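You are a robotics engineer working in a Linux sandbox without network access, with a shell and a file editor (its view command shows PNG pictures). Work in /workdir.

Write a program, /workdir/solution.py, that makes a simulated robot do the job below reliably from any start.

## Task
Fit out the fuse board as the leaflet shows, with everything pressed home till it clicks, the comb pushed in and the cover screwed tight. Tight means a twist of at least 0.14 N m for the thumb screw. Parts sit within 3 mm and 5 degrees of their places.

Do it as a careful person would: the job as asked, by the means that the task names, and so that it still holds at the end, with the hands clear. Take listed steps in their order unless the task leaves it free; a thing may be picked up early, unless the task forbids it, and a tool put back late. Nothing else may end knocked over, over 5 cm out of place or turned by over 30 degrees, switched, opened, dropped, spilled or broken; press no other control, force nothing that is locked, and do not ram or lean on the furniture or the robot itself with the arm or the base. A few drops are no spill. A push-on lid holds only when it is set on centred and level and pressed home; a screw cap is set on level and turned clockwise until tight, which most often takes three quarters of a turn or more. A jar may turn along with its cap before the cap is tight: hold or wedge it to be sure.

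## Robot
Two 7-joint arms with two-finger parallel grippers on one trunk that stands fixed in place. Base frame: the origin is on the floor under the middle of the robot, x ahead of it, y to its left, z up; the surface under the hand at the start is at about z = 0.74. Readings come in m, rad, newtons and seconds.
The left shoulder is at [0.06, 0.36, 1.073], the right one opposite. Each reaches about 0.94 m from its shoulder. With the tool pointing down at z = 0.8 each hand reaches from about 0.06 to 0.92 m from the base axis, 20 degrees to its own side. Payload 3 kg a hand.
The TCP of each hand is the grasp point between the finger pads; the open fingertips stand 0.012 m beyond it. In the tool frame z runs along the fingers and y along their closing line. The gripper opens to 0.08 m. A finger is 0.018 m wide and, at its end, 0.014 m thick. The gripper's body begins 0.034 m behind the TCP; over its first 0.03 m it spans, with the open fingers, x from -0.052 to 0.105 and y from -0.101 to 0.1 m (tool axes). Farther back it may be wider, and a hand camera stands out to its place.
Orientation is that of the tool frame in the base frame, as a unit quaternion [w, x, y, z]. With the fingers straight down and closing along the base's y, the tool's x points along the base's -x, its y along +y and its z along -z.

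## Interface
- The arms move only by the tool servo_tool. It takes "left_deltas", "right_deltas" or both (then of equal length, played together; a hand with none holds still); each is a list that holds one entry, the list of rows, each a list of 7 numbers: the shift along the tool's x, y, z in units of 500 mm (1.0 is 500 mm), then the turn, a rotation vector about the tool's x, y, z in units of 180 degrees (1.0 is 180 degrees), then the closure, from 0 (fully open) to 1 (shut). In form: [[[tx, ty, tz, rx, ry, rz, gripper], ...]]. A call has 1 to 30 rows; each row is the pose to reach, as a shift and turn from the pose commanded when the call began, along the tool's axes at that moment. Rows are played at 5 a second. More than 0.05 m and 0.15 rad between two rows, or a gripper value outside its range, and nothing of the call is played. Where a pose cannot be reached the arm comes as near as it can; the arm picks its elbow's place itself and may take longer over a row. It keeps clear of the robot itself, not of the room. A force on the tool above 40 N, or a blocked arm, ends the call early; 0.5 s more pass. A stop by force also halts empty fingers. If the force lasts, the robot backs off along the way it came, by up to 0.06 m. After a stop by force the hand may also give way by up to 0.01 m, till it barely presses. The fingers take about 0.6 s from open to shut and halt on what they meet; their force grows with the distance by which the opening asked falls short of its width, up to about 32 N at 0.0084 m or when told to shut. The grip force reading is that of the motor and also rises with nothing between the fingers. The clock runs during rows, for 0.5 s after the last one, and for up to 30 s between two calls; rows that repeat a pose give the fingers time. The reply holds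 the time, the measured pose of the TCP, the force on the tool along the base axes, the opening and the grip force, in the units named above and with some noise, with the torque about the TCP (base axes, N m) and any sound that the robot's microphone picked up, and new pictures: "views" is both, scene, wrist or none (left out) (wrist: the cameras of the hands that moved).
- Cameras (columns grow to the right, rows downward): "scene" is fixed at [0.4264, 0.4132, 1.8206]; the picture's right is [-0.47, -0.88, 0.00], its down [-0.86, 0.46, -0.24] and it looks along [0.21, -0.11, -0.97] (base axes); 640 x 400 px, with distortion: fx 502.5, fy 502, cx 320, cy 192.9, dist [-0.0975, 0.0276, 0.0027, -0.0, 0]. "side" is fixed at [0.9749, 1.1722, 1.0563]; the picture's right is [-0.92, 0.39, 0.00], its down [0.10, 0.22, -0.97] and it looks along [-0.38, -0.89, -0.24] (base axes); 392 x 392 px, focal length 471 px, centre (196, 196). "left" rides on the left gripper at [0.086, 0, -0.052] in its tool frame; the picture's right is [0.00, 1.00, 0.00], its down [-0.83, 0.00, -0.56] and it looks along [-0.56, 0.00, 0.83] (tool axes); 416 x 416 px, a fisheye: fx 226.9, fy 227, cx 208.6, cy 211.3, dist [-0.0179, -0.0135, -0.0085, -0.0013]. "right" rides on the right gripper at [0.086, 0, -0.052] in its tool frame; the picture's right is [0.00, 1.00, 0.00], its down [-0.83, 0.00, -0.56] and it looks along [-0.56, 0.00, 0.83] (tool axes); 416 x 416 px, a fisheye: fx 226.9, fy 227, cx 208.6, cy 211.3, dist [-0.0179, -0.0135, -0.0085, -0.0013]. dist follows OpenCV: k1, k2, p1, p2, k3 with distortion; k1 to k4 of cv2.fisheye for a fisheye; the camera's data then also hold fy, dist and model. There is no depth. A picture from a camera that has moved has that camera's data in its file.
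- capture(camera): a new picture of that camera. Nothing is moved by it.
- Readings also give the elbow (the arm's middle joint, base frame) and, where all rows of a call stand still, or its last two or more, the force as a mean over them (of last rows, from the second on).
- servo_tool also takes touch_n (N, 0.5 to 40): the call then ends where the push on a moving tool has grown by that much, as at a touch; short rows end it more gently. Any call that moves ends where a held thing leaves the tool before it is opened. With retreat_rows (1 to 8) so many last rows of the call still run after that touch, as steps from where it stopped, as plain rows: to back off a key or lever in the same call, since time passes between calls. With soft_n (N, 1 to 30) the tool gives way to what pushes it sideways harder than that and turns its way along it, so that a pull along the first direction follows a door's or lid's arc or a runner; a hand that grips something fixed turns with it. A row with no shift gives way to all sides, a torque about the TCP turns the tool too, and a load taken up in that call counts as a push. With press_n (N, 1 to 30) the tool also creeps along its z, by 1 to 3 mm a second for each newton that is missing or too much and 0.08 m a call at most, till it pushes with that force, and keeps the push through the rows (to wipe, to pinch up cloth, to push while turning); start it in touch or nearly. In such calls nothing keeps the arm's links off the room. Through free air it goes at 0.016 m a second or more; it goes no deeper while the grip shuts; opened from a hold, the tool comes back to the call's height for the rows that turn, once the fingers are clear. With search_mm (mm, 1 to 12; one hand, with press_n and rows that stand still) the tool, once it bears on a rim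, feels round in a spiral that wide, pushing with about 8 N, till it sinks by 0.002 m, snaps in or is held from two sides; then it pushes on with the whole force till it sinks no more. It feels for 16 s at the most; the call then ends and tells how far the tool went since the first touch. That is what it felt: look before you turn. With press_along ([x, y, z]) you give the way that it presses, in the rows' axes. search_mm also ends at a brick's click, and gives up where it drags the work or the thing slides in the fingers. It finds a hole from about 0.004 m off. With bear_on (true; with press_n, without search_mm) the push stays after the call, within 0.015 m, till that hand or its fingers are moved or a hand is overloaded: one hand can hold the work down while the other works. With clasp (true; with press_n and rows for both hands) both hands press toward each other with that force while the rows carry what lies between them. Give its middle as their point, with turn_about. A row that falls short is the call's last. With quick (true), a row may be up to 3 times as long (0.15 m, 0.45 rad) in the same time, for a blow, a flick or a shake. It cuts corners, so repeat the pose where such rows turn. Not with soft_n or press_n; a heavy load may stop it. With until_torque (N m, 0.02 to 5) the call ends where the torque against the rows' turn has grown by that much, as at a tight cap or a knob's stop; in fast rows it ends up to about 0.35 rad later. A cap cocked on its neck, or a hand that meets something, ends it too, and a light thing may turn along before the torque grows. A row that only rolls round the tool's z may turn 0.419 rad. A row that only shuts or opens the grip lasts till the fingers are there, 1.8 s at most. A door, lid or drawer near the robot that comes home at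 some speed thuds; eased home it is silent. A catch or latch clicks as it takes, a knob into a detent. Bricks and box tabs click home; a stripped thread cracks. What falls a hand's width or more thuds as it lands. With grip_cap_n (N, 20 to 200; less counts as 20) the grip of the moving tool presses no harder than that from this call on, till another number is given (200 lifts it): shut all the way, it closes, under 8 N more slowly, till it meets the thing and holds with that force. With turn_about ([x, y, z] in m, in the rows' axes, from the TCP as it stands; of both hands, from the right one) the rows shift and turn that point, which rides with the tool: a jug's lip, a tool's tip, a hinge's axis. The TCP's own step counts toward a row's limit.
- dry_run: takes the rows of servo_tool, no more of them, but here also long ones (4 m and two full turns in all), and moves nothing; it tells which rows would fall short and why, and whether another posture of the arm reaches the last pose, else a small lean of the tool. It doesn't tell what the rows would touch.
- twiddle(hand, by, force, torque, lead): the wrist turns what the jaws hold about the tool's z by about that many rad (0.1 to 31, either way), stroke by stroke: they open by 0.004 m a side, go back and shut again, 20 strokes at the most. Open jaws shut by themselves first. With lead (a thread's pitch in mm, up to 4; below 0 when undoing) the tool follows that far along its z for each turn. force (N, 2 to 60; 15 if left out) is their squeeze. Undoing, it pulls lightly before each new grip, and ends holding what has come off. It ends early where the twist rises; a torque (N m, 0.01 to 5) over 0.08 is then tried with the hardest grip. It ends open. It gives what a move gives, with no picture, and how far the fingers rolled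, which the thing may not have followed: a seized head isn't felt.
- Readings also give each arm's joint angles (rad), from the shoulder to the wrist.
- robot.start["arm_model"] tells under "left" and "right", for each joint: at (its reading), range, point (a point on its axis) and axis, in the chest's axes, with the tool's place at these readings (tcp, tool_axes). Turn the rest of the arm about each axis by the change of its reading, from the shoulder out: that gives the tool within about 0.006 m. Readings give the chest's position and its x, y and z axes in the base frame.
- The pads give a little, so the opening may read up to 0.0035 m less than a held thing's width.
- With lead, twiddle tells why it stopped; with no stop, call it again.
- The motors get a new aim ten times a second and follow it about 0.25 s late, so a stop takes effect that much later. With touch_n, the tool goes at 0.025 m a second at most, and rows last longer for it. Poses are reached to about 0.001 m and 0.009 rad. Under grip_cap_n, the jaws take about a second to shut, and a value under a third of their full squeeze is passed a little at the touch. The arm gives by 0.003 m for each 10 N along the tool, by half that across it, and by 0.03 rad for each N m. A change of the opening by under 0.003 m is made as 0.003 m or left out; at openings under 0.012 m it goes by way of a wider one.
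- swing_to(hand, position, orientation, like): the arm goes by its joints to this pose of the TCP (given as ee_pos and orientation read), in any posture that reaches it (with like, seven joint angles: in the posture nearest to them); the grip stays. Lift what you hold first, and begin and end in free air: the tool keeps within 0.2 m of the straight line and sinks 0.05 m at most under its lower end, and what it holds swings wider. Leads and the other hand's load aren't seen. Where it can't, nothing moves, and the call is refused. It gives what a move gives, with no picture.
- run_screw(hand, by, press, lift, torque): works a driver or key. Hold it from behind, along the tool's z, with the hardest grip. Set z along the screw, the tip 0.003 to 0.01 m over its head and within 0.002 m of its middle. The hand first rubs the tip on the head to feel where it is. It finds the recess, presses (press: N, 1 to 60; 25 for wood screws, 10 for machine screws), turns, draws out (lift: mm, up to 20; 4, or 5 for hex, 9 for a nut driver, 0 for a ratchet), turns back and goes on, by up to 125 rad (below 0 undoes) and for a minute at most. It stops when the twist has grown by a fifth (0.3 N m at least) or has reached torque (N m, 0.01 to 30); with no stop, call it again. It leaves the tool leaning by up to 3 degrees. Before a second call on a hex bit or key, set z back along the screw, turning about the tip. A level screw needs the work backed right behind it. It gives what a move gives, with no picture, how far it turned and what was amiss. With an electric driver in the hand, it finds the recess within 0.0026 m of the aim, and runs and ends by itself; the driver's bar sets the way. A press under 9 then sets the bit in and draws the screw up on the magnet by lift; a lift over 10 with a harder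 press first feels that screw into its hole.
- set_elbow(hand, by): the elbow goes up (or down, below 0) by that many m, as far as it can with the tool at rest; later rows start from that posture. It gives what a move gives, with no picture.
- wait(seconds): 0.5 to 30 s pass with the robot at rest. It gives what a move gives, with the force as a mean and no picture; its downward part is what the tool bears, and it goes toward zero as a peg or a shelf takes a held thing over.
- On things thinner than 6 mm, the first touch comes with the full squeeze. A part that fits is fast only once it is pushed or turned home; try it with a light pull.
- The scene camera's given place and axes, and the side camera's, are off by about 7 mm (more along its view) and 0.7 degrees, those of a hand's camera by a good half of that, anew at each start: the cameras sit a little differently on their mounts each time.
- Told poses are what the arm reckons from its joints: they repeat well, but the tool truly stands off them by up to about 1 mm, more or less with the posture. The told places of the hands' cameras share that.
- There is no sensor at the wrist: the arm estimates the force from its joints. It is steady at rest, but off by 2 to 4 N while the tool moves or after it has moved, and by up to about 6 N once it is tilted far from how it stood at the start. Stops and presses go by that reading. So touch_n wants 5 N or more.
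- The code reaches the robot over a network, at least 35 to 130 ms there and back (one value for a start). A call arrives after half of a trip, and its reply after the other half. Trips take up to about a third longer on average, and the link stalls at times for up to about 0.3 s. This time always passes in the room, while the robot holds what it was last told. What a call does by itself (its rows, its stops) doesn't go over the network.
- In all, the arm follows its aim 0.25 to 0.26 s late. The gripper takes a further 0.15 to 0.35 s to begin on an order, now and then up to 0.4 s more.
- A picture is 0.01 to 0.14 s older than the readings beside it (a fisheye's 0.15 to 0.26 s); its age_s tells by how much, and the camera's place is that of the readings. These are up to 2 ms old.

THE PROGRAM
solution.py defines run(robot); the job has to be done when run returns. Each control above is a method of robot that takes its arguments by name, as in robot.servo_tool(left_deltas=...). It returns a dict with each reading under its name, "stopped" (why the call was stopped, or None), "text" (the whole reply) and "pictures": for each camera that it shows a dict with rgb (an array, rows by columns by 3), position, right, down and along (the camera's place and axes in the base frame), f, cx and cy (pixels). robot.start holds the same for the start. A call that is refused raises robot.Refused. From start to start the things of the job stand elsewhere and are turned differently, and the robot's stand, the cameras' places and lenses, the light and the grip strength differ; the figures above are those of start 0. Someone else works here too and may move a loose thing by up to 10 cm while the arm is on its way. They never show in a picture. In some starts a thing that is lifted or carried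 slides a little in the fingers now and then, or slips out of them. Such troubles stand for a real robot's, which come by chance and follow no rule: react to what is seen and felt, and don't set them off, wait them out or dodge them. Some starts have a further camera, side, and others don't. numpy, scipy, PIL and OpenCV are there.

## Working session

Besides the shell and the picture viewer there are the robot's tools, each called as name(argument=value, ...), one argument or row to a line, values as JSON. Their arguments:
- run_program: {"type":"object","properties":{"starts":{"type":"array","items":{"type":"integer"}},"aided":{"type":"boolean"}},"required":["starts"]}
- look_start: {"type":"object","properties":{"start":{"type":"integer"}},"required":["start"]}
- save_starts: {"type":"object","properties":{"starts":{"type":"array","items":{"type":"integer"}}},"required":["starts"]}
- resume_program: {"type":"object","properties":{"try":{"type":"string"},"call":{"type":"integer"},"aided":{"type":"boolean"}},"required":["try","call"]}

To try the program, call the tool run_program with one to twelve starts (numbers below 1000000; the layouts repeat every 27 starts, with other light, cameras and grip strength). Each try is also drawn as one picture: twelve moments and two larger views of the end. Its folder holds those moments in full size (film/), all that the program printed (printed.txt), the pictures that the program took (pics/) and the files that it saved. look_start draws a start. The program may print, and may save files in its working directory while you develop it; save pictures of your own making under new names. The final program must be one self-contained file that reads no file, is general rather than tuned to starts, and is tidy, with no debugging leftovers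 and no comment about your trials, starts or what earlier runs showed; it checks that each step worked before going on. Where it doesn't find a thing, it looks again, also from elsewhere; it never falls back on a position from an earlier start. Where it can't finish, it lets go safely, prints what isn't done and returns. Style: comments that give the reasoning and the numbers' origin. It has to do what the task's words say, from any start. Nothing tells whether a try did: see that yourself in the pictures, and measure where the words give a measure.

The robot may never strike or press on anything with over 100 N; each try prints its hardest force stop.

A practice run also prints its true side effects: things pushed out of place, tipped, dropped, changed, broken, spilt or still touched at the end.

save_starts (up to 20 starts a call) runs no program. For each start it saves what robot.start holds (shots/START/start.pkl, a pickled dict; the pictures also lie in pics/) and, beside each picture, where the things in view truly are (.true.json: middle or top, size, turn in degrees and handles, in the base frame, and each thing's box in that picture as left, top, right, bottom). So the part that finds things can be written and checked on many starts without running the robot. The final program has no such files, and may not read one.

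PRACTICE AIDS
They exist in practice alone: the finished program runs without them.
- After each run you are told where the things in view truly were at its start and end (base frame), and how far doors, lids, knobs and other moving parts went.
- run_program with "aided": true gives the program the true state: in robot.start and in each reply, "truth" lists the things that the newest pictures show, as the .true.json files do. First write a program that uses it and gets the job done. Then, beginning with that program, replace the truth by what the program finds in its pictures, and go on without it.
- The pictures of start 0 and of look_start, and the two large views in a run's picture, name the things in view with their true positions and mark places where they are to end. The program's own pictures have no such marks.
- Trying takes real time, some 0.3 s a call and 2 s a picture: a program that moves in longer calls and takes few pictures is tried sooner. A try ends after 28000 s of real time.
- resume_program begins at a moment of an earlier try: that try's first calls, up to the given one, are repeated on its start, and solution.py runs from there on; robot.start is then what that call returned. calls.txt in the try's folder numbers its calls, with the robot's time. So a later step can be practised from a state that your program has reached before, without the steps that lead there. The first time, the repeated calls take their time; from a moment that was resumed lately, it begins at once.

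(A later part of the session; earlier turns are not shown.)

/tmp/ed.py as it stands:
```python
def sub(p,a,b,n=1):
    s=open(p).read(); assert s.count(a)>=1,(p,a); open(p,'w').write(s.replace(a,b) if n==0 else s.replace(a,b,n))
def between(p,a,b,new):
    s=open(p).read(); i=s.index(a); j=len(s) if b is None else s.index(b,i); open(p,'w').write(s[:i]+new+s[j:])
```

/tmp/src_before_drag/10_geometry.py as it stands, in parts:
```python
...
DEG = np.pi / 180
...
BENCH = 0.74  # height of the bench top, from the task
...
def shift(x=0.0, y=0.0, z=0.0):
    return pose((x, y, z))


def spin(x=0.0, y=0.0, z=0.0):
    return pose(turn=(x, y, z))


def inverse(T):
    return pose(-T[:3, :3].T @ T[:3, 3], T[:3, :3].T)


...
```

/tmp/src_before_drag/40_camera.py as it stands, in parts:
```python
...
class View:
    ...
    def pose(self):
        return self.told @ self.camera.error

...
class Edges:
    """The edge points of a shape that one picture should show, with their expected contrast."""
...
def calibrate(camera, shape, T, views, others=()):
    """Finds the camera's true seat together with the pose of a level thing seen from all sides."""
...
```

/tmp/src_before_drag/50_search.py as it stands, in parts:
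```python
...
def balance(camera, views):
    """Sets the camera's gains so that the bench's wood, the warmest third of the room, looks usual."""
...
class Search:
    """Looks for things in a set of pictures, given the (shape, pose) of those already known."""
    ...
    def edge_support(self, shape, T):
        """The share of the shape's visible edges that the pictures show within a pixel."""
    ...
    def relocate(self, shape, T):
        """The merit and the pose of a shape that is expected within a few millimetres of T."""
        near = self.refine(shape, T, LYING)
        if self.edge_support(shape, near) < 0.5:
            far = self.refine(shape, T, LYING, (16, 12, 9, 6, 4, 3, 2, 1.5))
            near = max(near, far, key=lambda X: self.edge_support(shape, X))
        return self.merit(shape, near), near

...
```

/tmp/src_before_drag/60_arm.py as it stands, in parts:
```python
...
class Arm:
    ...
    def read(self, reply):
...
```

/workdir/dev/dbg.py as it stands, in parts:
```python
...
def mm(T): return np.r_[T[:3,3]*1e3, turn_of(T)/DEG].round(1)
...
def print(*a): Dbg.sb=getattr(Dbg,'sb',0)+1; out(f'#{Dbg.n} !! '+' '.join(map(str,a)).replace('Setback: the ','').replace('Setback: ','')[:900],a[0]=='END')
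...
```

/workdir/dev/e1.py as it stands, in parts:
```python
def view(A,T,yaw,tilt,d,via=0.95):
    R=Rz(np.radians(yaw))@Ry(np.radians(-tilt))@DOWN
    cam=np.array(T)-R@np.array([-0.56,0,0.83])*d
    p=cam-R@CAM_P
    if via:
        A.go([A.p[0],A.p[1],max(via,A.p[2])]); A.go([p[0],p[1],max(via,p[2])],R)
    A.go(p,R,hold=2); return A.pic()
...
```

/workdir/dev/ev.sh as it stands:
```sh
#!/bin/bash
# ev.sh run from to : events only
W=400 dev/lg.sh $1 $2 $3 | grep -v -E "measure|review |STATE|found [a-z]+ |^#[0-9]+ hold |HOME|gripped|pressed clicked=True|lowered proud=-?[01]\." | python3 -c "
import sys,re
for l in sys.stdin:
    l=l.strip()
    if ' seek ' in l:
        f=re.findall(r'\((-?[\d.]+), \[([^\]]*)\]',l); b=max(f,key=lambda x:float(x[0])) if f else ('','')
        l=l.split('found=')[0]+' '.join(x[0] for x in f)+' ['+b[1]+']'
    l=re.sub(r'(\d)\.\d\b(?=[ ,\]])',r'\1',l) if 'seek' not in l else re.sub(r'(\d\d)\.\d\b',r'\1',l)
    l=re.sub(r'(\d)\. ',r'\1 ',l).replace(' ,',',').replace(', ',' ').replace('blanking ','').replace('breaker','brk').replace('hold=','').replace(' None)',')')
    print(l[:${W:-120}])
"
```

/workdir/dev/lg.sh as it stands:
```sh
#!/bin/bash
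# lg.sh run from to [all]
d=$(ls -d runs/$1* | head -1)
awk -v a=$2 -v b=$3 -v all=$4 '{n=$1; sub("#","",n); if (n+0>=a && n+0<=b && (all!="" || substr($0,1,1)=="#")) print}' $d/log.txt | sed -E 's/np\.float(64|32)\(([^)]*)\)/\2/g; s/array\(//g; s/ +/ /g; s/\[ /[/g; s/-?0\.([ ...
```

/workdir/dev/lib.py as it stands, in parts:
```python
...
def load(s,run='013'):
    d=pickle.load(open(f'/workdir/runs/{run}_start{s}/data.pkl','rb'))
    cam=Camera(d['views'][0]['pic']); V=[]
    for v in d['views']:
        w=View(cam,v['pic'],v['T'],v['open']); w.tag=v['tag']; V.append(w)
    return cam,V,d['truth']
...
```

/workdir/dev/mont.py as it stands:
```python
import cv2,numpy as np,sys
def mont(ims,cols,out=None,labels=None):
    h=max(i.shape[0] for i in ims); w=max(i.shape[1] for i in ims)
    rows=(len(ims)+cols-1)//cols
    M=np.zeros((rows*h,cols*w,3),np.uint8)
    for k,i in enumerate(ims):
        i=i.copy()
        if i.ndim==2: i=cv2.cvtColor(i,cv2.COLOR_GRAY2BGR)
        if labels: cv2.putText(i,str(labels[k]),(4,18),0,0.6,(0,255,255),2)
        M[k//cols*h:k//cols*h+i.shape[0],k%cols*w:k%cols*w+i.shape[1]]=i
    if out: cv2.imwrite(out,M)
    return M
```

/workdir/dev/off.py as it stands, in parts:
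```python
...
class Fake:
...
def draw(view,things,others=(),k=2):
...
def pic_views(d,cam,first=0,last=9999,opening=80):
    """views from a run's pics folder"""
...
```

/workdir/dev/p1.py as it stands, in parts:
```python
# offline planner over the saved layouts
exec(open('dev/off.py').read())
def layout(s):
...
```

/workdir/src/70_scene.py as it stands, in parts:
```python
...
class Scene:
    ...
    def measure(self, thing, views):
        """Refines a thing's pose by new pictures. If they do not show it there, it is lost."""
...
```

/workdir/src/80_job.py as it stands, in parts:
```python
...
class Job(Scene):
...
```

run_program(
  starts=[24,25,26,1,4,8],
)

```text
start 24: the program ran to its end; ended at 463 s after 197 calls; force stops 0; side effects: none; picture: runs/028_start24/film.png
truly, at the start (base frame, m): fuse board box middle [0.703, 0.225, 0.771], turned -133.0 degrees; comb busbar middle [0.557, 0.275, 0.748], turned -141.0 degrees; cable entry plate middle [0.6, 0.442, 0.753], turned -125.0 degrees; cable entry plate middle [0.645, 0.385, 0.753], turned -146.0 degrees; fuse board cover middle [0.935, 0.492, 0.763], turned -140.0 degrees; red main switch middle [0.509, 0.022, 0.778], turned -112.0 degrees; blue residual current switch middle [0.61, 0.042, 0.778], turned -145.0 degrees; yellow twenty-five amp breaker middle [0.411, 0.069, 0.778], turned -139.0 degrees; blue twenty amp breaker middle [0.504, 0.184, 0.778], turned -130.0 degrees; grey sixteen amp breaker middle [0.428, -0.036, 0.778], turned -144.0 degrees; grey sixteen amp breaker middle [0.473, 0.155, 0.778], turned -132.0 degrees; red ten amp breaker middle [0.452, 0.119, 0.778], turned -128.0 degrees; green six amp breaker middle [0.477, -0.025, 0.778],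 turned -135.0 degrees; blue neutral bar middle [0.412, 0.232, 0.752], turned -133.0 degrees; green earth bar middle [0.315, 0.077, 0.752], turned -127.0 degrees; blanking plug middle [0.771, 0.419, 0.748], turned -131.0 degrees
truly, at the end (base frame, m): fuse board box middle [0.706, 0.225, 0.771], turned -133.0 degrees; comb busbar middle [0.493, 0.282, 0.75], turned 50.0 degrees; cable entry plate middle [0.6, 0.442, 0.753], turned -125.0 degrees; cable entry plate middle [0.544, 0.356, 0.772], turned -37.0 degrees; fuse board cover middle [0.935, 0.492, 0.763], turned -140.0 degrees; red main switch middle [0.509, 0.022, 0.778], turned -112.0 degrees; blue residual current switch middle [0.61, 0.042, 0.778], turned -145.0 degrees; yellow twenty-five amp breaker middle [0.411, 0.069, 0.778], turned -139.0 degrees; blue twenty amp breaker middle [0.553, 0.145, 0.778], turned 45.0 degrees; grey sixteen amp breaker middle [0.428, -0.036, 0.778], turned -144.0 degrees; grey sixteen amp breaker middle [0.473, 0.155, 0.778], turned -132.0 degrees; red ten amp breaker middle [0.452, 0.119, 0.778], turned -128.0 degrees; green six amp breaker middle [0.477, -0.025, 0.778], turned -135.0 degrees; blue neutral bar middle [0.77, 0.228, 0.75], turned 47.0 degrees; green earth bar middle [0.315, 0.077, 0.752], turned -127.0 degrees; blanking plug middle [0.771, 0.419, 0.748], turned -131.0 degrees
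#197 !! END ['neutral bar'] real 395 setbacks 6

start 25: the program ran to its end; ended at 124 s after 71 calls; force stops 0; side effects: none; picture: runs/028_start25/film.png
truly, at the start (base frame, m): fuse board box middle [0.723, 0.247, 0.771], turned -135.0 degrees; comb busbar middle [0.56, 0.298, 0.748], turned -143.0 degrees; cable entry plate middle [0.62, 0.425, 0.753], turned -114.0 degrees; cable entry plate middle [0.646, 0.381, 0.753], turned -125.0 degrees; fuse board cover middle [0.924, 0.468, 0.763], turned -125.0 degrees; red main switch middle [0.627, -0.039, 0.778], turned -144.0 degrees; blue residual current switch middle [0.593, 0.108, 0.778], turned -155.0 degrees; yellow twenty-five amp breaker middle [0.4, 0.084, 0.778], turned -133.0 degrees; blue twenty amp breaker middle [0.504, 0.208, 0.778], turned -154.0 degrees; grey sixteen amp breaker middle [0.348, 0.01, 0.778], turned -148.0 degrees; grey sixteen amp breaker middle [0.514, 0.094, 0.778], turned -138.0 degrees; red ten amp breaker middle [0.477, 0.077, 0.778], turned -131.0 degrees; green six amp breaker middle [0.456, -0.018, 0.778], turned -124.0 degrees; blue neutral bar middle [0.493, 0.313, 0.752], turned -145.0 degrees; green earth bar middle [0.312, 0.158, 0.752], turned -120.0 degrees; blanking plug middle [0.661, 0.523, 0.748], turned -135.0 degrees
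truly, at the end (base frame, m): fuse board box middle [0.723, 0.247, 0.771], turned -135.0 degrees; comb busbar middle [0.56, 0.298, 0.748], turned -143.0 degrees; cable entry plate middle [0.62, 0.425, 0.753], turned -114.0 degrees; cable entry plate middle [0.646, 0.381, 0.753], turned -125.0 degrees; fuse board cover middle [0.924, 0.468, 0.763], turned -125.0 degrees; red main switch middle [0.627, -0.039, 0.778], turned -144.0 degrees; blue residual current switch middle [0.593, 0.108, 0.778], turned -155.0 degrees; yellow twenty-five amp breaker middle [0.4, 0.084, 0.778], turned -133.0 degrees; blue twenty amp breaker middle [0.504, 0.208, 0.778], turned -154.0 degrees; grey sixteen amp breaker middle [0.348, 0.01, 0.778], turned -148.0 degrees; grey sixteen amp breaker middle [0.514, 0.094, 0.778], turned -138.0 degrees; red ten amp breaker middle [0.477, 0.077, 0.778], turned -131.0 degrees; green six amp breaker middle [0.456, -0.018, 0.778], turned -124.0 degrees; blue neutral bar middle [0.493, 0.313, 0.752], turned -145.0 degrees; green earth bar middle [0.312, 0.158, 0.752], turned -120.0 degrees; blanking plug middle [0.661, 0.523, 0.748], turned -135.0 degrees
#71 !! END ['neutral bar'] real 105 setbacks 2

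start 26: the program ran to its end; ended at 820 s after 410 calls; force stops 0; side effects: none; picture: runs/028_start26/film.png
truly, at the start (base frame, m): fuse board box middle [0.686, 0.244, 0.771], turned -135.0 degrees; comb busbar middle [0.506, 0.307, 0.748], turned -122.0 degrees; cable entry plate middle [0.609, 0.43, 0.753], turned -139.0 degrees; cable entry plate middle [0.632, 0.398, 0.753], turned -136.0 degrees; fuse board cover middle [0.905, 0.471, 0.763], turned -136.0 degrees; red main switch middle [0.558, -0.026, 0.778], turned -156.0 degrees; blue residual current switch middle [0.59, 0.054, 0.778], turned -129.0 degrees; yellow twenty-five amp breaker middle [0.392, 0.095, 0.778], turned -140.0 degrees; blue twenty amp breaker middle [0.521, 0.164, 0.778], turned -126.0 degrees; grey sixteen amp breaker middle [0.369, 0.026, 0.778], turned -148.0 degrees; grey sixteen amp breaker middle [0.493, 0.122, 0.778], turned -124.0 degrees; red ten amp breaker middle [0.442, 0.105, 0.778], turned -135.0 degrees; green six amp breaker middle [0.465, -0.07, 0.778], turned -151.0 degrees; blue neutral bar middle [0.395, 0.218, 0.752], turned -169.0 degrees; green earth bar middle [0.312, 0.15, 0.752], turned -159.0 degrees; blanking plug middle [0.679, 0.473, 0.748], turned -127.0 degrees
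truly, at the end (base frame, m): fuse board box middle [0.681, 0.248, 0.771], turned -137.0 degrees; comb busbar middle [0.506, 0.307, 0.748], turned -122.0 degrees; cable entry plate middle [0.708, 0.146, 0.761], turned -137.0 degrees; cable entry plate middle [0.781, 0.214, 0.761], turned -137.0 degrees; fuse board cover middle [0.905, 0.471, 0.763], turned -136.0 degrees; red main switch middle [0.746, 0.309, 0.785], turned -137.0 degrees; blue residual current switch middle [0.72, 0.285, 0.785], turned -137.0 degrees; yellow twenty-five amp breaker middle [0.7, 0.266, 0.785], turned -137.0 degrees; blue twenty amp breaker middle [0.687, 0.254, 0.785], turned -136.0 degrees; grey sixteen amp breaker middle [0.674, 0.242, 0.785], turned -136.0 degrees; grey sixteen amp breaker middle [0.661, 0.23, 0.785], turned -137.0 degrees; red ten amp breaker middle [0.648, 0.218, 0.785], turned -137.0 degrees; green six amp breaker middle [0.465, -0.07, 0.778], turned -151.0 degrees; blue neutral bar middle [0.764, 0.236, 0.756], turned 43.0 degrees; green earth bar middle [0.688, 0.164, 0.756], turned -137.0 degrees; blanking plug middle [0.679, 0.473, 0.748], turned -127.0 degrees
#410 !! END cut OK real 755 setbacks 5

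start 1: the program ran to its end; ended at 1180 s after 558 calls; force stops 0; side effects: none; picture: runs/028_start1/film.png
truly, at the start (base frame, m): fuse board box middle [0.697, 0.218, 0.771], turned -133.0 degrees; comb busbar middle [0.549, 0.28, 0.748], turned -129.0 degrees; cable entry plate middle [0.507, 0.377, 0.753], turned -141.0 degrees; cable entry plate middle [0.575, 0.388, 0.753], turned -141.0 degrees; fuse board cover middle [0.921, 0.432, 0.763], turned -137.0 degrees; red main switch middle [0.562, -0.013, 0.778], turned -157.0 degrees; blue residual current switch middle [0.615, 0.045, 0.778], turned -134.0 degrees; yellow twenty-five amp breaker middle [0.408, 0.072, 0.778], turned -144.0 degrees; blue twenty amp breaker middle [0.53, 0.162, 0.778], turned -134.0 degrees; grey sixteen amp breaker middle [0.386, -0.01, 0.778], turned -153.0 degrees; grey sixteen amp breaker middle [0.458, 0.161, 0.778], turned -119.0 degrees; red ten amp breaker middle [0.444, 0.094, 0.778], turned -135.0 degrees; green six amp breaker middle [0.484, -0.036, 0.778], turned -138.0 degrees; blue neutral bar middle [0.468, 0.287, 0.752], turned -140.0 degrees; green earth bar middle [0.321, 0.1, 0.752], turned -160.0 degrees; blanking plug middle [0.66, 0.397, 0.748], turned -160.0 degrees
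truly, at the end (base frame, m): fuse board box middle [0.7, 0.223, 0.771], turned -134.0 degrees; comb busbar middle [0.549, 0.28, 0.748], turned -129.0 degrees; cable entry plate middle [0.734, 0.123, 0.761], turned -134.0 degrees; cable entry plate middle [0.802, 0.195, 0.761], turned -134.0 degrees; fuse board cover middle [0.921, 0.432, 0.763], turned -137.0 degrees; red main switch middle [0.761, 0.288, 0.785], turned -134.0 degrees; blue residual current switch middle [0.737, 0.262, 0.785], turned -134.0 degrees; yellow twenty-five amp breaker middle [0.718, 0.243, 0.785], turned -134.0 degrees; blue twenty amp breaker middle [0.706, 0.23, 0.785], turned -134.0 degrees; grey sixteen amp breaker middle [0.694, 0.217, 0.785], turned -134.0 degrees; grey sixteen amp breaker middle [0.681, 0.204, 0.785], turned -133.0 degrees; red ten amp breaker middle [0.669, 0.191, 0.785], turned -133.0 degrees; green six amp breaker middle [0.657, 0.178, 0.785], turned -134.0 degrees; blue neutral bar middle [0.784, 0.216, 0.756], turned -133.0 degrees; green earth bar middle [0.712, 0.14, 0.756], turned 46.0 degrees; blanking plug middle [0.66, 0.397, 0.748], turned -160.0 degrees
#558 !! END cut OK real 1026 setbacks 11

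start 4: the program ran to its end; ended at 1043 s after 497 calls; force stops 0; side effects: none; picture: runs/028_start4/film.png
truly, at the start (base frame, m): fuse board box middle [0.707, 0.226, 0.771], turned -137.0 degrees; comb busbar middle [0.533, 0.334, 0.748], turned -140.0 degrees; cable entry plate middle [0.588, 0.318, 0.753], turned -114.0 degrees; cable entry plate middle [0.667, 0.383, 0.753], turned -104.0 degrees; fuse board cover middle [0.949, 0.456, 0.763], turned -134.0 degrees; red main switch middle [0.568, -0.023, 0.778], turned -170.0 degrees; blue residual current switch middle [0.614, 0.048, 0.778], turned -135.0 degrees; yellow twenty-five amp breaker middle [0.398, 0.079, 0.778], turned -142.0 degrees; blue twenty amp breaker middle [0.525, 0.16, 0.778], turned -135.0 degrees; grey sixteen amp breaker middle [0.431, -0.052, 0.778], turned -153.0 degrees; grey sixteen amp breaker middle [0.51, 0.12, 0.778], turned -136.0 degrees; red ten amp breaker middle [0.457, 0.098, 0.778], turned -114.0 degrees; green six amp breaker middle [0.477, -0.025, 0.778], turned -135.0 degrees; blue neutral bar middle [0.453, 0.337, 0.752], turned -134.0 degrees; green earth bar middle [0.366, 0.235, 0.752], turned -128.0 degrees; blanking plug middle [0.794, 0.5, 0.748], turned -136.0 degrees
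truly, at the end (base frame, m): fuse board box middle [0.707, 0.231, 0.771], turned -138.0 degrees; comb busbar middle [0.533, 0.334, 0.748], turned -140.0 degrees; cable entry plate middle [0.734, 0.129, 0.761], turned -138.0 degrees; cable entry plate middle [0.807, 0.196, 0.761], turned -138.0 degrees; fuse board cover middle [0.949, 0.456, 0.763], turned -134.0 degrees; red main switch middle [0.773, 0.292, 0.785], turned -138.0 degrees; blue residual current switch middle [0.747, 0.267, 0.785], turned -137.0 degrees; yellow twenty-five amp breaker middle [0.727, 0.249, 0.785], turned -137.0 degrees; blue twenty amp breaker middle [0.714, 0.237, 0.785], turned -137.0 degrees; grey sixteen amp breaker middle [0.701, 0.225, 0.785], turned -137.0 degrees; grey sixteen amp breaker middle [0.688, 0.213, 0.785], turned -138.0 degrees; red ten amp breaker middle [0.675, 0.201, 0.785], turned -137.0 degrees; green six amp breaker middle [0.662, 0.189, 0.785], turned -138.0 degrees; blue neutral bar middle [0.79, 0.218, 0.756], turned -137.0 degrees; green earth bar middle [0.714, 0.148, 0.756], turned -138.0 degrees; blanking plug middle [0.794, 0.5, 0.748], turned -136.0 degrees
#497 !! END cut OK real 1033 setbacks 10

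start 8: the program ran to its end; ended at 1016 s after 492 calls; force stops 1, the hardest at 40 N; side effects: none; picture: runs/028_start8/film.png
truly, at the start (base frame, m): fuse board box middle [0.684, 0.27, 0.771], turned -134.0 degrees; comb busbar middle [0.528, 0.327, 0.748], turned -148.0 degrees; cable entry plate middle [0.611, 0.434, 0.753], turned -138.0 degrees; cable entry plate middle [0.661, 0.419, 0.753], turned -143.0 degrees; fuse board cover middle [0.923, 0.486, 0.763], turned -146.0 degrees; red main switch middle [0.527, 0.046, 0.778], turned -146.0 degrees; blue residual current switch middle [0.591, 0.095, 0.778], turned -160.0 degrees; yellow twenty-five amp breaker middle [0.408, 0.067, 0.778], turned -130.0 degrees; blue twenty amp breaker middle [0.524, 0.182, 0.778], turned -151.0 degrees; grey sixteen amp breaker middle [0.371, 0.003, 0.778], turned -126.0 degrees; grey sixteen amp breaker middle [0.482, 0.158, 0.778], turned -136.0 degrees; red ten amp breaker middle [0.446, 0.118, 0.778], turned -148.0 degrees; green six amp breaker middle [0.509, -0.094, 0.778], turned -146.0 degrees; blue neutral bar middle [0.421, 0.208, 0.752], turned -126.0 degrees; green earth bar middle [0.345, 0.141, 0.752], turned -119.0 degrees; blanking plug middle [0.672, 0.502, 0.748], turned -157.0 degrees
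truly, at the end (base frame, m): fuse board box middle [0.685, 0.267, 0.771], turned -135.0 degrees; comb busbar middle [0.65, 0.289, 0.774], turned -135.0 degrees; cable entry plate middle [0.786, 0.235, 0.761], turned -135.0 degrees; cable entry plate middle [0.715, 0.165, 0.761], turned 45.0 degrees; fuse board cover middle [0.923, 0.486, 0.763], turned -146.0 degrees; red main switch middle [0.748, 0.329, 0.785], turned -135.0 degrees; blue residual current switch middle [0.723, 0.304, 0.785], turned -135.0 degrees; yellow twenty-five amp breaker middle [0.704, 0.286, 0.785], turned -135.0 degrees; blue twenty amp breaker middle [0.691, 0.273, 0.785], turned -135.0 degrees; grey sixteen amp breaker middle [0.678, 0.26, 0.785], turned -135.0 degrees; grey sixteen amp breaker middle [0.666, 0.248, 0.785], turned -135.0 degrees; red ten amp breaker middle [0.653, 0.235, 0.785], turned -135.0 degrees; green six amp breaker middle [0.641, 0.223, 0.785], turned -135.0 degrees; blue neutral bar middle [0.768, 0.257, 0.756], turned -136.0 degrees; green earth bar middle [0.694, 0.183, 0.756], turned -135.0 degrees; blanking plug middle [0.672, 0.502, 0.748], turned -157.0 degrees
#492 !! END cut OK real 928 setbacks 5
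```

```bash
cd /workdir; for s in 24 25; do echo "== $s"; dev/ev.sh 028_start$s 0 9999 | cut -c1-130; done; grep -h Traceback runs/028*/log.txt | cut -c1-900
```

```text
== 24
#0 GROUP [5 7 8 11 12]
#19 survey merits=[1.25 1.46]
#36 plan blue brk 6 (4 [0 0 65 180 0 0 ]) 59 0)
#45 DROP blue brk 6 carry box=[160 -55 95.]
#46 !! dropped
#53 seek blue brk 6 1.54 1.46 [552 144 740 -0.0 -0.0 44]
#53 plan neutral bar (5 [25 0 18 179 0 -15]) 26 0)
#62 !! part has slipped out of the fingers
#69 seek neutral bar 1.7 1.63 1.63 [465 349 746 -83 -39 39]
#69 plan neutral bar (9 [0 -7 11 0 127 127]) 36 0)
#76 loan (2 [34 0 7 100 0 -149]) 26)
#84 take back (1 [0 0 16. 180 0 0]) 26)
#88 lent m1.34 [1 1 -2 -0 0 0]
#90 lent m1.48 [0 1 -1 0 -0 0]
#92 lent m1.51 [0 1 -1 0 -0 0]
#103 !! part has slipped out of the fingers
#111 seek neutral bar 1.45 1.56 1.56 [762 215 749 48 -98 -92]
#111 plan neutral bar None
#111 drag neutral bar tool=[754 218 768 165 71 0 ] step=[18 -7 0 ] room=2.24
#122 seek neutral bar 1.49 1.58 1.58 [768 213 750 46 -102 -94]
#122 plan neutral bar None
#122 drag neutral bar tool=[760 217 768 165 72 0 ] step=[31 14 0 ] room=2.23
#133 seek neutral bar 1.44 1.33 1.55 1.55 [777 219 750 -90 -39 35]
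#133 plan neutral bar None
#133 drag neutral bar tool=[766 228 768 165 71 0 ] step=[-7 -18 0 ] room=0.63
#133 slide step=[-35 35 0 0 0 0] room=-1.38
#133 plan left entry plate (4 [0 0 16 180 0 0 ]) 25 0)
#142 !! part has slipped out of the fingers
#150 seek left entry plate 1.26 1.46 1.46 1.46 1.46 1.46 [655 390 771 20 -88 20]
#150 plan neutral bar None
#150 drag neutral bar tool=[765 228 768 165 72 0 ] step=[9 -3 0 ] room=0.63
#150 slide step=[-35 35 0 0 0 0] room=-0.86
#150 plan left entry plate (7 [0 0 12 0 -89 0 ]) 25 0)
#162 set down left entry plate at=[551 363 771 35 -85 35]
#164 plan neutral bar None
#164 drag neutral bar tool=[765 228 768 165 72 0 ] step=[9 -3 0 ] room=0.63
#164 slide step=[-35 35 0 0 0 0] room=-0.86
#164 plan comb (9 [20 -6 24 179 0 -15]) 22 10)
#171 DROP comb lift box=[66 -143 50]
#172 !! dropped
#180 seek comb 1.57 1.49 1.49 [569 250 740 0.0 -0.0 -123]
#180 plan neutral bar None
#180 drag neutral bar tool=[766 229 768 165 71 0 ] step=[-7 -18 0 ] room=0.64
#180 slide step=[-35 35 0 0 0 0] room=-1.46
#180 plan comb (8 [0 -6 24 179 0 15]) 16 10)
#189 !! comb has slid in the fingers
#194 set down comb at=[508 310 798 34 -84 35 ]
#197 !! END ['neutral bar'] real 395 setbacks 6
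== 25
#0 GROUP [4 5 9 11 12]
#19 survey merits=[0.84 1.05]
#36 !! box is not where it was
#53 survey merits=[0.85 1]
#70 !! box is not where it was
#71 !! END ['neutral bar'] real 105 setbacks 2
```

```bash
cd /workdir; W=150 dev/lg.sh 028_start25 0 99; ls runs/028_start25/ | head -20; python - <<'E'
import cv2,glob,numpy as np
f=sorted(glob.glob('runs/028_start25/fit_*.jpg'))[0]
a=cv2.imread(f); ps=sorted(glob.glob('runs/028_start25/pics/*left.png'))
b=[cv2.imread(p)[::-1,::-1] for p in (ps[2],ps[9],ps[10],ps[11])]
cv2.imwrite('/tmp/v.jpg',np.hstack([a,np.vstack([np.hstack(b[:2]),np.hstack(b[2:])])]))
E
```

```text
#0 GROUP [4, 5, 9, 11, 12] 
#19 survey merits=[0.84, 1.05]
#36 measure box m1.06 e0.29 [-0.6 0.6 0 0 0 0 ]
#36 !! box is not where it was
#53 survey merits=[0.85, 1.0]
#70 measure box m0.88 e0.22 [-2.4 0.1 0 0 0 -0.1]
#70 !! box is not where it was
#71 !! END ['neutral bar'] real 105 setbacks 2
calls.txt
film
film.png
fit_0036_001.jpg
fit_0070_002.jpg
log.txt
pics
printed.txt
solution.py
```

View /tmp/v.jpg

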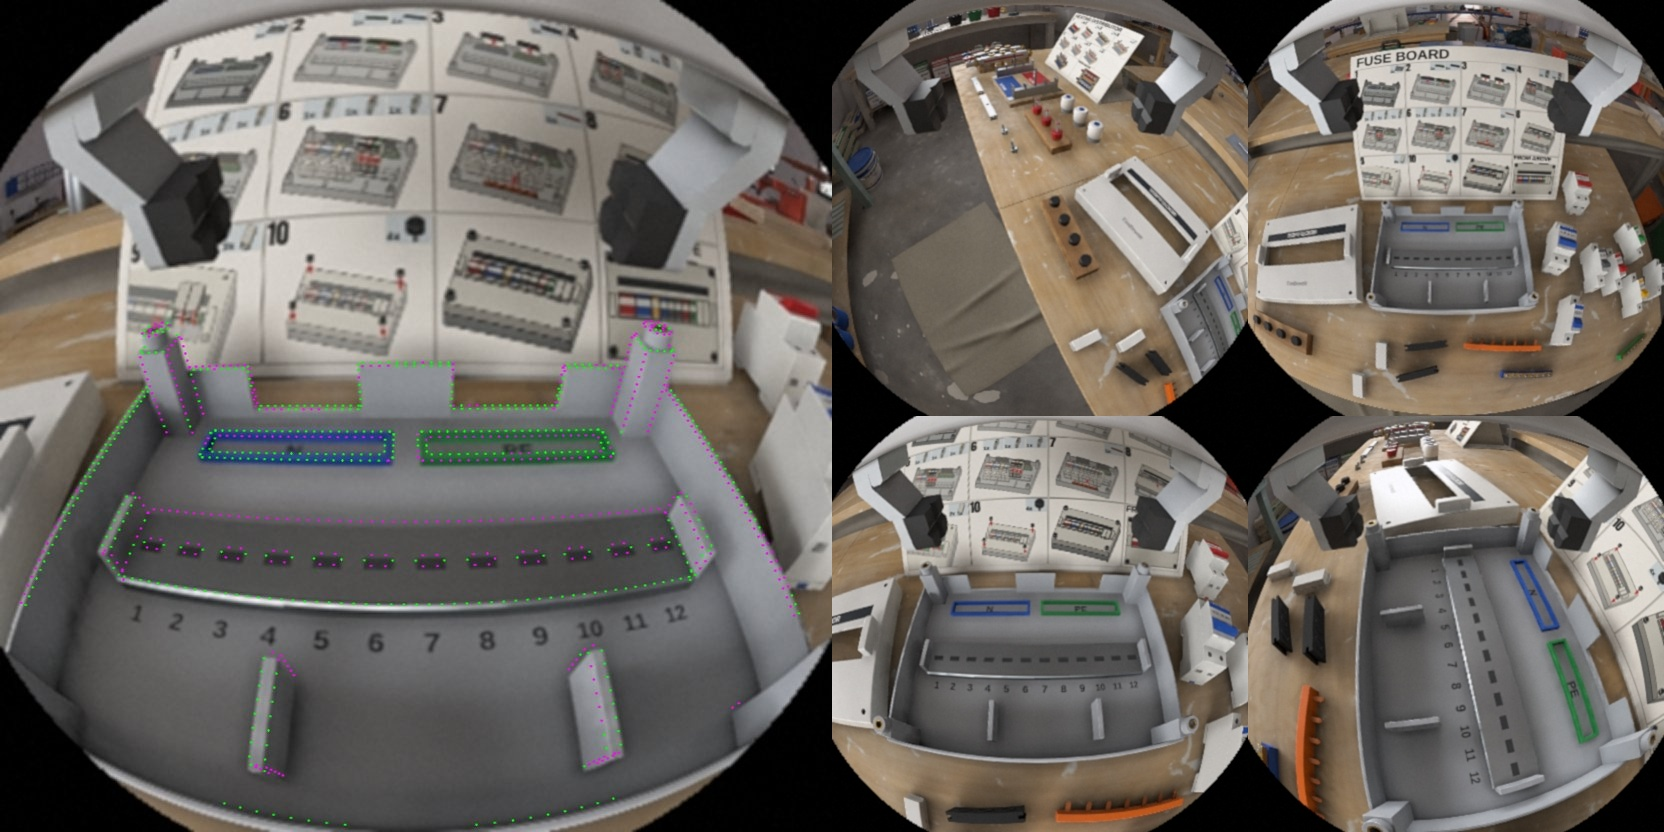

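```bash
cd /workdir; cat src/40_camera.py
```

```text
# --------------------------------------------------------------------------------------
# The hand camera.
# --------------------------------------------------------------------------------------

def tint(rgb):
    """Warmth, greenness and brightness, as logarithms: shading changes only the last."""
    red, green, blue = np.moveaxis(np.log(rgb + 10), -1, 0)
    return np.stack([red - blue, green - (red + blue) / 2, (red + green + blue) / 3], -1)


class Camera:
    """The fisheye lens, and what is learnt about the camera's seat and its colour cast."""

    def __init__(self, picture):
        self.focal = np.array([picture["f"], picture["fy"]])
        self.centre = np.array([picture["cx"], picture["cy"]])
        self.size = picture["rgb"].shape[0]
        # The lens law as a table; it is only trusted out to 62 degrees from the axis.
        self.angles = np.linspace(0, 62 * DEG, 400)
        self.radii = self.angles * (1 + sum(k * self.angles ** (2 * i + 2)
                                            for i, k in enumerate(picture["dist"])))
        self.error = np.eye(4)
        self.gain = np.ones(3, np.float32)
        # Searching is done on a coarse grid of every second pixel.
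        self.coarse = self.size // 2
        self.grid = np.dstack(np.meshgrid(*[np.arange(self.coarse) * 2.0] * 2)).reshape(-1, 2)
        self.grid_rays = self.rays(self.grid)

    def pixels(self, points):
        """Pixels of points in the camera's frame; far outside the picture for unseen ones."""
        sideways = np.hypot(points[..., 0], points[..., 1]) + 1e-12
        radius = np.interp(np.arctan2(sideways, points[..., 2]), self.angles, self.radii, right=9)
        return self.centre + self.focal * points[..., :2] * (radius / sideways)[..., None]

    def rays(self, pixels):
        flat = (pixels - self.centre) / self.focal
        radius = np.hypot(flat[..., :1], flat[..., 1:]) + 1e-12
        angle = np.interp(radius, self.radii, self.angles)
        return np.concatenate([flat / radius * np.sin(angle), np.cos(angle)], -1)


class View:
    """One picture of the hand camera. `body` is what moves with it, as (shape, pose)."""

    def __init__(self, camera, picture, body):
        self.camera, self.body = camera, body
        self.mask = self.mask_pose = None
        self.rgb = np.asarray(picture["rgb"], np.float32)
        u, _, v = np.linalg.svd(np.transpose([picture["right"], picture["down"], picture["along"]]))
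        self.told = pose(picture["position"], u @ v)

    @property
    def pose(self):
        return self.told @ self.camera.error

    def smooth(self):
        """The picture at the coarse grid's pixels, with less grain."""
        return cv2.GaussianBlur(self.rgb, (0, 0), 0.7)[::2, ::2].reshape(-1, 3)

    def match(self):
        """For each paint and coarse pixel: 1 if no paint fits it better, down to 0."""
        colour = tint(self.smooth * self.camera.gain)
        # A pixel that is washed out has lost its colour: it is white, whatever the gain.
        colour[self.smooth.min(1) > 235] = tint(RGB[PAINT["white"]])
        misfit = np.square((colour - tint(RGB)[:, None]) / SPREAD[:, None]).sum(2)
        cost = 3 * np.log1p(misfit / 6) + 0.3 * np.log(SPREAD / SPREAD[0]).sum(1)[:, None]
        # A colour that is far from every paint, like the floor's, fits none.
        return np.exp(np.minimum(cost.min(0), 2.2) - cost)

    def edginess(self):
        """For each coarse pixel: 1 on a clear edge, 0 on an even surface."""
        level = cv2.GaussianBlur(np.log(self.rgb + 10), (0, 0), 0.8)
        slope = np.hypot(cv2.Sobel(level, -1, 1, 0), cv2.Sobel(level, -1, 0, 1)).mean(2) / 8
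        return cv2.dilate(np.clip((slope - 0.015) / 0.04, 0, 1), np.ones((3, 3)))[::2, ::2].ravel()

    def sight(self):
        """How far each pixel sees before it meets the hand; 0 outside the lens's circle."""
        camera = self.camera
        if not np.array_equal(self.mask_pose, self.pose):
            body = [(shape, inverse(self.pose) @ T) for shape, T in self.body]
            depth = cast(body, np.zeros(3), camera.grid_rays)[0]
            depth[np.linalg.norm(camera.grid - camera.centre, axis=1) > 0.535 * camera.size] = 0
            depth = depth.reshape(camera.coarse, -1).astype(np.float32).repeat(2, 0).repeat(2, 1)
            self.mask, self.mask_pose = np.pad(cv2.erode(depth, np.ones((5, 5)))[3:-3, 3:-3], 3), self.pose
        return self.mask

    def find(self, points):
        """Pixels and distances of points in the camera's frame, and which ones are in sight."""
        pixels = self.camera.pixels(points)
        whole = np.clip(pixels + 0.5, 0, self.camera.size - 1).astype(int)
        distance = np.linalg.norm(points, axis=-1)
        return pixels, distance, self.sight()[whole[..., 1], whole[..., 0]] > distance


def sample(image, pixels):
    flat = pixels.reshape(len(pixels), -1, 2).astype(np.float32)
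    return cv2.remap(image, flat, None, cv2.INTER_LINEAR).reshape(*pixels.shape[:-1], -1)


# --------------------------------------------------------------------------------------
# Fitting a shape's edges to pictures.
# --------------------------------------------------------------------------------------

class Edges:
    """The edge points of a shape that one picture should show, with their expected contrast."""

    def __init__(self, view, shape, T, others):
        self.view = view
        to_camera = inverse(view.pose)
        points = apply(to_camera @ T, shape.points)
        pixels, distance, seen = view.find(points)
        step = shape.along @ (to_camera @ T)[:3, :3].T * distance[:, None] * 1e-3
        along = view.camera.pixels(points + step) - pixels
        # Edges that point at the camera have no usable direction in the picture.
        keep = np.flatnonzero(seen & (np.linalg.norm(along, axis=1) > 0.3e-3 * view.camera.focal[0]))
        along = unit(along[keep])
        across = along[:, ::-1] * (1, -1)
        rays = view.camera.rays(pixels[keep] + across * np.array([0, -0.7, 0.7])[:, None, None])
        things = [(s, to_camera @ X) for s, X in [(shape, T), *others]]
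        depth, paint, _ = (a.reshape(3, -1) for a in cast(things, np.zeros(3), rays.reshape(-1, 3)))
        shown = depth[0] > distance[keep] - 0.5 * MM
        paint = np.where(paint == NOTHING, PAINT["wood"], paint)[:, shown]
        self.points = shape.points[keep[shown]]
        self.along, self.across = along[shown], across[shown]
        # Shading changes brightness by a third or so, hence only more than that is expected.
        contrast = LOG_RGB[paint[2]] - LOG_RGB[paint[1]]
        contrast -= np.clip(contrast.mean(1, keepdims=True), -0.3, 0.3)
        self.signed = np.linalg.norm(contrast, axis=1) > 0.12
        self.contrast = unit(contrast)

    def measure(self, T, reach):
        """Per point: the offset in pixels to the picture's edge, that edge's weight, and how
        the offset changes with a shift of the point in the base frame."""
        view = self.view
        camera_pose = view.pose
        points = apply(inverse(camera_pose) @ T, self.points)
        pixels = view.camera.pixels(points)
        steps = np.arange(-reach - 1, reach + 1.01, 0.5)
        strip = (pixels[:, None, None] + steps[:, None, None] * self.across[:, None, None]
                 + np.array([-1.2, 0, 1.2])[:, None] * self.along[:, None, None])
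        profile = sample(view.rgb, strip).mean(2)
        slope = (profile[:, 2:] - profile[:, :-2]) / (0.85 * profile.mean(1, keepdims=True) + 25)
        response = np.where(self.signed[:, None], np.einsum("nsc,nc->ns", slope, self.contrast),
                            0.6 * np.linalg.norm(slope, axis=2))
        before, middle, after = response[:, :-2], response[:, 1:-1], response[:, 2:]
        peaks = np.where((middle >= before) & (middle > after), middle, 0)
        steps = steps[2:-2]
        best = np.arange(len(peaks)), (peaks * np.exp(-(steps / reach) ** 2)).argmax(1)
        bend = 2 * middle[best] - before[best] - after[best] + 1e-9
        offset = steps[best[1]] + 0.25 * np.clip((after[best] - before[best]) / bend, -1, 1)
        weight = np.clip((peaks[best] - 0.02) / 0.1, 0, 1)
        moved = view.camera.pixels(points[:, None] + 1e-5 * camera_pose[:3, :3]) - pixels[:, None]
        return offset, weight, np.einsum("nkc,nc->nk", moved, self.across) / 1e-5


def twist_rows(points, gradient, frame):
    """Change of each offset with a small shift and turn of the points in the given frame."""
    gradient = gradient @ frame[:3, :3]
    return np.c_[gradient, np.cross(apply(inverse(frame), points), gradient)]


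def robust(offset, weight, reach):
    """Weights for least squares: edges are good to about 0.8 px, and stray ones fade out."""
    return weight / (1 + (offset / (0.3 * reach)) ** 2) / 0.8 ** 2


# How far a pose may move in a fit (x, y, z in m, then turns in rad).
LYING = (0.02, 0.02, 1e-5, 1e-5, 1e-5, 0.3)
LOOSE = (0.02, 0.02, 0.02, 0.3, 0.3, 0.3)


def fit(shape, T, views, others=(), slack=LYING, frame=None, reaches=(4, 3, 2, 1.5, 1.5)):
    """The pose near T that lays the shape's edges on those of the pictures.

    `slack` holds in `frame`: the base's axes at the shape's middle, unless one is given.
    """
    frame = pose(apply(T, shape.middle)) if frame is None else frame
    prior = np.diag(1 / np.square(slack))
    start, change = T, np.zeros(6)
    for round_, reach in enumerate(reaches):
        if round_ % 2 == 0:
            edges = [e for e in (Edges(v, shape, T, others) for v in views) if len(e.points)]
        normal, pull = prior.copy(), -prior @ change
        for e in edges:
            offset, weight, gradient = e.measure(T, reach)
            rows = twist_rows(apply(T, e.points), gradient, frame)
            weight = robust(offset, weight, reach)
            normal += rows.T @ (rows * weight[:, None])
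            pull += rows.T @ (weight * offset)
        change += np.linalg.solve(normal, pull)
        T = frame @ pose(change[:3], change[3:]) @ inverse(frame) @ start
    return T


def calibrate(camera, shape, T, views, others=()):
    """Finds the camera's true seat together with the pose of a level thing seen from all sides."""
    # The task gives the seat's error as about 4 mm and 0.4 degrees.
    prior = np.diag(1 / np.square([0.02, 0.02, 1e-5, 1e-5, 1e-5, 0.1] + [0.004] * 3 + [0.007] * 3))
    for reach in (8, 8, 6, 4, 3, 2, 2, 1.5, 1.5):
        frame = pose(T[:3, 3])
        normal = prior.copy()
        pull = -prior @ np.r_[np.zeros(6), camera.error[:3, 3], turn_of(camera.error)]
        for view in views:
            e = Edges(view, shape, T, others)
            if len(e.points):
                offset, weight, gradient = e.measure(T, reach)
                points = apply(T, e.points)
                rows = np.c_[twist_rows(points, gradient, frame), -twist_rows(points, gradient, view.pose)]
                weight = robust(offset, weight, reach)
                normal += rows.T @ (rows * weight[:, None])
                pull += rows.T @ (weight * offset)
        change = np.linalg.solve(normal, pull)
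        T = frame @ pose(change[:3], change[3:6]) @ inverse(frame) @ T
        camera.error = camera.error @ pose(change[6:9], change[9:])
    return T
```

```bash
cd /workdir; export OMP_NUM_THREADS=1 OPENBLAS_NUM_THREADS=1; cat > /tmp/t.py <<'E'
exec(open('dev/off.py').read())
for run,s in (('028_start25',25),('028_start26',26),('028_start24',24)):
    job=Job(Fake(s)); cam=job.camera; d=f'runs/{run}'
    V=pic_views(d,cam); print(run,[v.n for v in V][:18],cam.focal,cam.centre,job.robot.start['pictures']['left']['dist'])
    tr=[t for t in json.load(open(glob.glob(f'shots/{s}/pics/*scene.true.json')[0]))]
    V=[v for v in V if v.n>0]; far,close=V[:8],V[8:16]
    balance(cam,far)
    b={25:(0.723,0.247,-135),26:(0.686,0.244,-135),24:(0.703,0.225,-133)}[s]
    T=shift(b[0],b[1],BENCH)@spin(z=b[2]*DEG); box=job.box.shape
    for it in range(2):
        T=calibrate(cam,box,T,close); print(mm(T),mm(cam.error))
    for v in close:
        e=Edges(v,box,T,[]); o,w,_=e.measure(T,2); print(len(o),'w',w.mean().round(2),'rms',np.sqrt((w*o**2).sum()/w.sum()).round(2),end=' | ')
    print(Search(close).edge_support(box,T),cam.gain)
    if s==25: cv2.imwrite('/tmp/v.jpg',np.hstack([draw(v,[(box,T)]) for v in (close[1],close[-1])]))
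E
python /tmp/t.py
```

```text
028_start25 [0, 6, 9, 11, 14, 16, 18, 21, 23, 26, 28, 31, 35, 37, 40, 42, 44, 48] [226.9 227. ] [208.6 211.3] [-0. -0. -0. -0.]
[ 722.9  246.5  740.1    0.    -0.  -135.2] [ 1.   0.9 17.  -0.2 -0.4 -0.1]
[ 723.   246.4  740.1   -0.    -0.  -135. ] [ 0.8  1.6 17.4 -0.1 -0.3 -0.2]
1352 w 0.77 rms 0.71 | 1196 w 0.79 rms 0.73 | 1111 w 0.78 rms 0.7 | 1065 w 0.77 rms 0.7 | 1056 w 0.72 rms 0.74 | 1087 w 0.74 rms 0.78 | 1090 w 0.71 rms 0.69 | 954 w 0.77 rms 0.93 | 0.5398074463298306 [1.1 1.1 1.1]
028_start26 [0, 5, 7, 10, 12, 15, 17, 20, 22, 25, 27, 30, 34, 36, 39, 41, 44, 47] [226.9 227. ] [208.6 211.3] [-0. -0. -0. -0.]
[ 686.3  244.2  740.    -0.     0.  -134.8] [-1.  -0.7  3.5 -0.   0.4 -0.5]
[ 686.3  244.2  740.    -0.     0.  -134.8] [-1.  -0.7  3.5 -0.   0.4 -0.5]
1352 w 0.84 rms 0.7 | 1215 w 0.83 rms 0.9 | 1134 w 0.86 rms 0.72 | 1134 w 0.81 rms 0.74 | 1093 w 0.79 rms 0.77 | 1110 w 0.8 rms 0.78 | 993 w 0.78 rms 0.72 | 1105 w 0.82 rms 0.86 | 0.5767721850110847 [1.1 1.1 1.1]
028_start24 [0, 6, 9, 11, 14, 16, 18, 21, 24, 26, 29, 31, 35, 38, 40, 43, 45, 48] [226.9 227. ] [208.6 211.3] [-0. -0. -0. -0.]
[ 702.2  224.7  740.    -0.    -0.  -132.9] [ 3.8  0.9  0.4 -0.   0.2 -0.2]
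[ 702.2  224.7  739.9   -0.    -0.  -132.9] [ 3.8  0.9  0.4 -0.   0.2 -0.2]
1352 w 0.78 rms 0.71 | 1216 w 0.81 rms 0.77 | 1132 w 0.87 rms 0.68 | 1122 w 0.83 rms 0.64 | 1120 w 0.73 rms 0.72 | 1115 w 0.74 rms 0.75 | 943 w 0.77 rms 0.65 | 1105 w 0.78 rms 0.81 | 0.5773945909976347 [1.1 1.1 1. ]
```

```bash
cd /workdir; export OMP_NUM_THREADS=1 OPENBLAS_NUM_THREADS=1; python - <<'E'
exec(open('/tmp/ed.py').read())
C='src/40_camera.py'
sub(C,'''    # The task gives the seat's error as about 4 mm and 0.4 degrees.
    prior = np.diag(1 / np.square([0.02, 0.02, 1e-5, 1e-5, 1e-5, 0.1] + [0.004] * 3 + [0.007] * 3))
    for reach in (8, 8, 6, 4, 3, 2, 2, 1.5, 1.5):''','''    # The task gives the seat's error as about 4 mm and 0.4 degrees, and as more along the view.
    prior = np.diag(1 / np.square([0.02, 0.02, 1e-5, 1e-5, 1e-5, 0.1] + [0.004, 0.004, 0.012] + [0.007] * 3))
    for reach in REACHES:''')
E
cat > /tmp/t.py <<'E'
exec(open('dev/off.py').read())
rng=np.random.default_rng(0)
SCH={'a':(8,8,6,4,3,2,2,1.5,1.5),'b':(16,16,16,12,12,12,8,8,8,6,4,3,2,2,1.5,1.5),'c':(24,24,20,20,16,16,12,12,8,8,6,4,3,2,2,1.5,1.5)}
for run,s in ((('028_start25',25),('028_start26',26),('028_start24',24))[int(sys.argv[1])],):
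    job=Job(Fake(s)); cam=job.camera; V=[v for v in pic_views(f'runs/{run}',cam) if v.n>0]; far,close=V[:8],V[8:16]; balance(cam,far)
    b={25:(0.723,0.247,-135),26:(0.686,0.244,-135),24:(0.703,0.225,-133)}[s]
    T0=shift(b[0],b[1],BENCH)@spin(z=b[2]*DEG); box=job.box.shape; REACHES=SCH['b']
    T0=calibrate(cam,box,T0,close); E0=cam.error.copy()
    for n in range(6):
        D=pose(np.r_[rng.normal(0,0.005,2),[-0.03,0.03,-0.02,0.02,-0.03,0.03][n]],rng.normal(0,0.009,3)); o=str(mm(D))
        cam.error=E0@D; T1=Search(far).relocate(box,T0)[1]; o+=str(mm(inverse(T0)@T1)[[0,1,5]])
        for k,REACHES in SCH.items():
            cam.error=E0@D; t0=time.time(); T=calibrate(cam,box,T1,close); o+=f' {k}: {np.linalg.norm((cam.error-E0)[:3,3])*1e3:.1f} ({time.time()-t0:.0f}s)'
        print(o,flush=True)
E
python /tmp/t.py 0 > /tmp/o1 & python /tmp/t.py 1 > /tmp/o2; wait; cat /tmp/o1 /tmp/o2
```

```text
[  0.6  -0.7 -30.    0.3   0.1  -0.3][ 6.1 -6.4 -0.2] a: 22.5 (1s) b: 0.1 (2s) c: 0.1 (2s)
[ 1.8  6.5 30.   0.5 -0.4 -0.7][-5.   4.1  0.5] a: 28.0 (1s) b: 0.1 (2s) c: 0.0 (2s)
[ -3.1   0.2 -20.   -1.2  -0.1  -0.6][1.9 0.9 0.7] a: 11.3 (1s) b: 0.1 (2s) c: 0.2 (2s)
[-3.7 -2.7 20.  -0.2  0.2  0.5][-2.5  2.8 -0.1] a: 16.4 (1s) b: 0.1 (2s) c: 0.1 (2s)
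[ -0.6   6.8 -30.   -0.3   0.2   0.5][-0.  -0.1  0.2] a: 27.1 (1s) b: 0.1 (2s) c: 0.1 (2s)
[ 0.5 -3.7 30.  -0.5 -0.2  0.1][-5.5  2.4 -0. ] a: 28.8 (1s) b: 0.1 (2s) c: 0.1 (2s)
[  0.6  -0.7 -30.    0.3   0.1  -0.3][ 0. -1. -0.] a: 28.6 (1s) b: 0.1 (2s) c: 0.1 (2s)
[ 1.8  6.5 30.   0.5 -0.4 -0.7][0.5 0.3 0.3] a: 29.9 (1s) b: 0.1 (2s) c: 0.1 (2s)
[ -3.1   0.2 -20.   -1.2  -0.1  -0.6][ 1.  -0.2  0.7] a: 11.7 (1s) b: 0.1 (2s) c: 0.1 (2s)
[-3.7 -2.7 20.  -0.2  0.2  0.5][-1.2  1.1 -0.2] a: 15.8 (1s) b: 0.0 (2s) c: 0.0 (2s)
[ -0.6   6.8 -30.   -0.3   0.2   0.5][ 1.8 -2.2  0.7] a: 27.8 (1s) b: 0.0 (2s) c: 0.1 (2s)
[ 0.5 -3.7 30.  -0.5 -0.2  0.1][-4.7  3.2 -0. ] a: 27.8 (1s) b: 0.1 (2s) c: 0.0 (2s)
```

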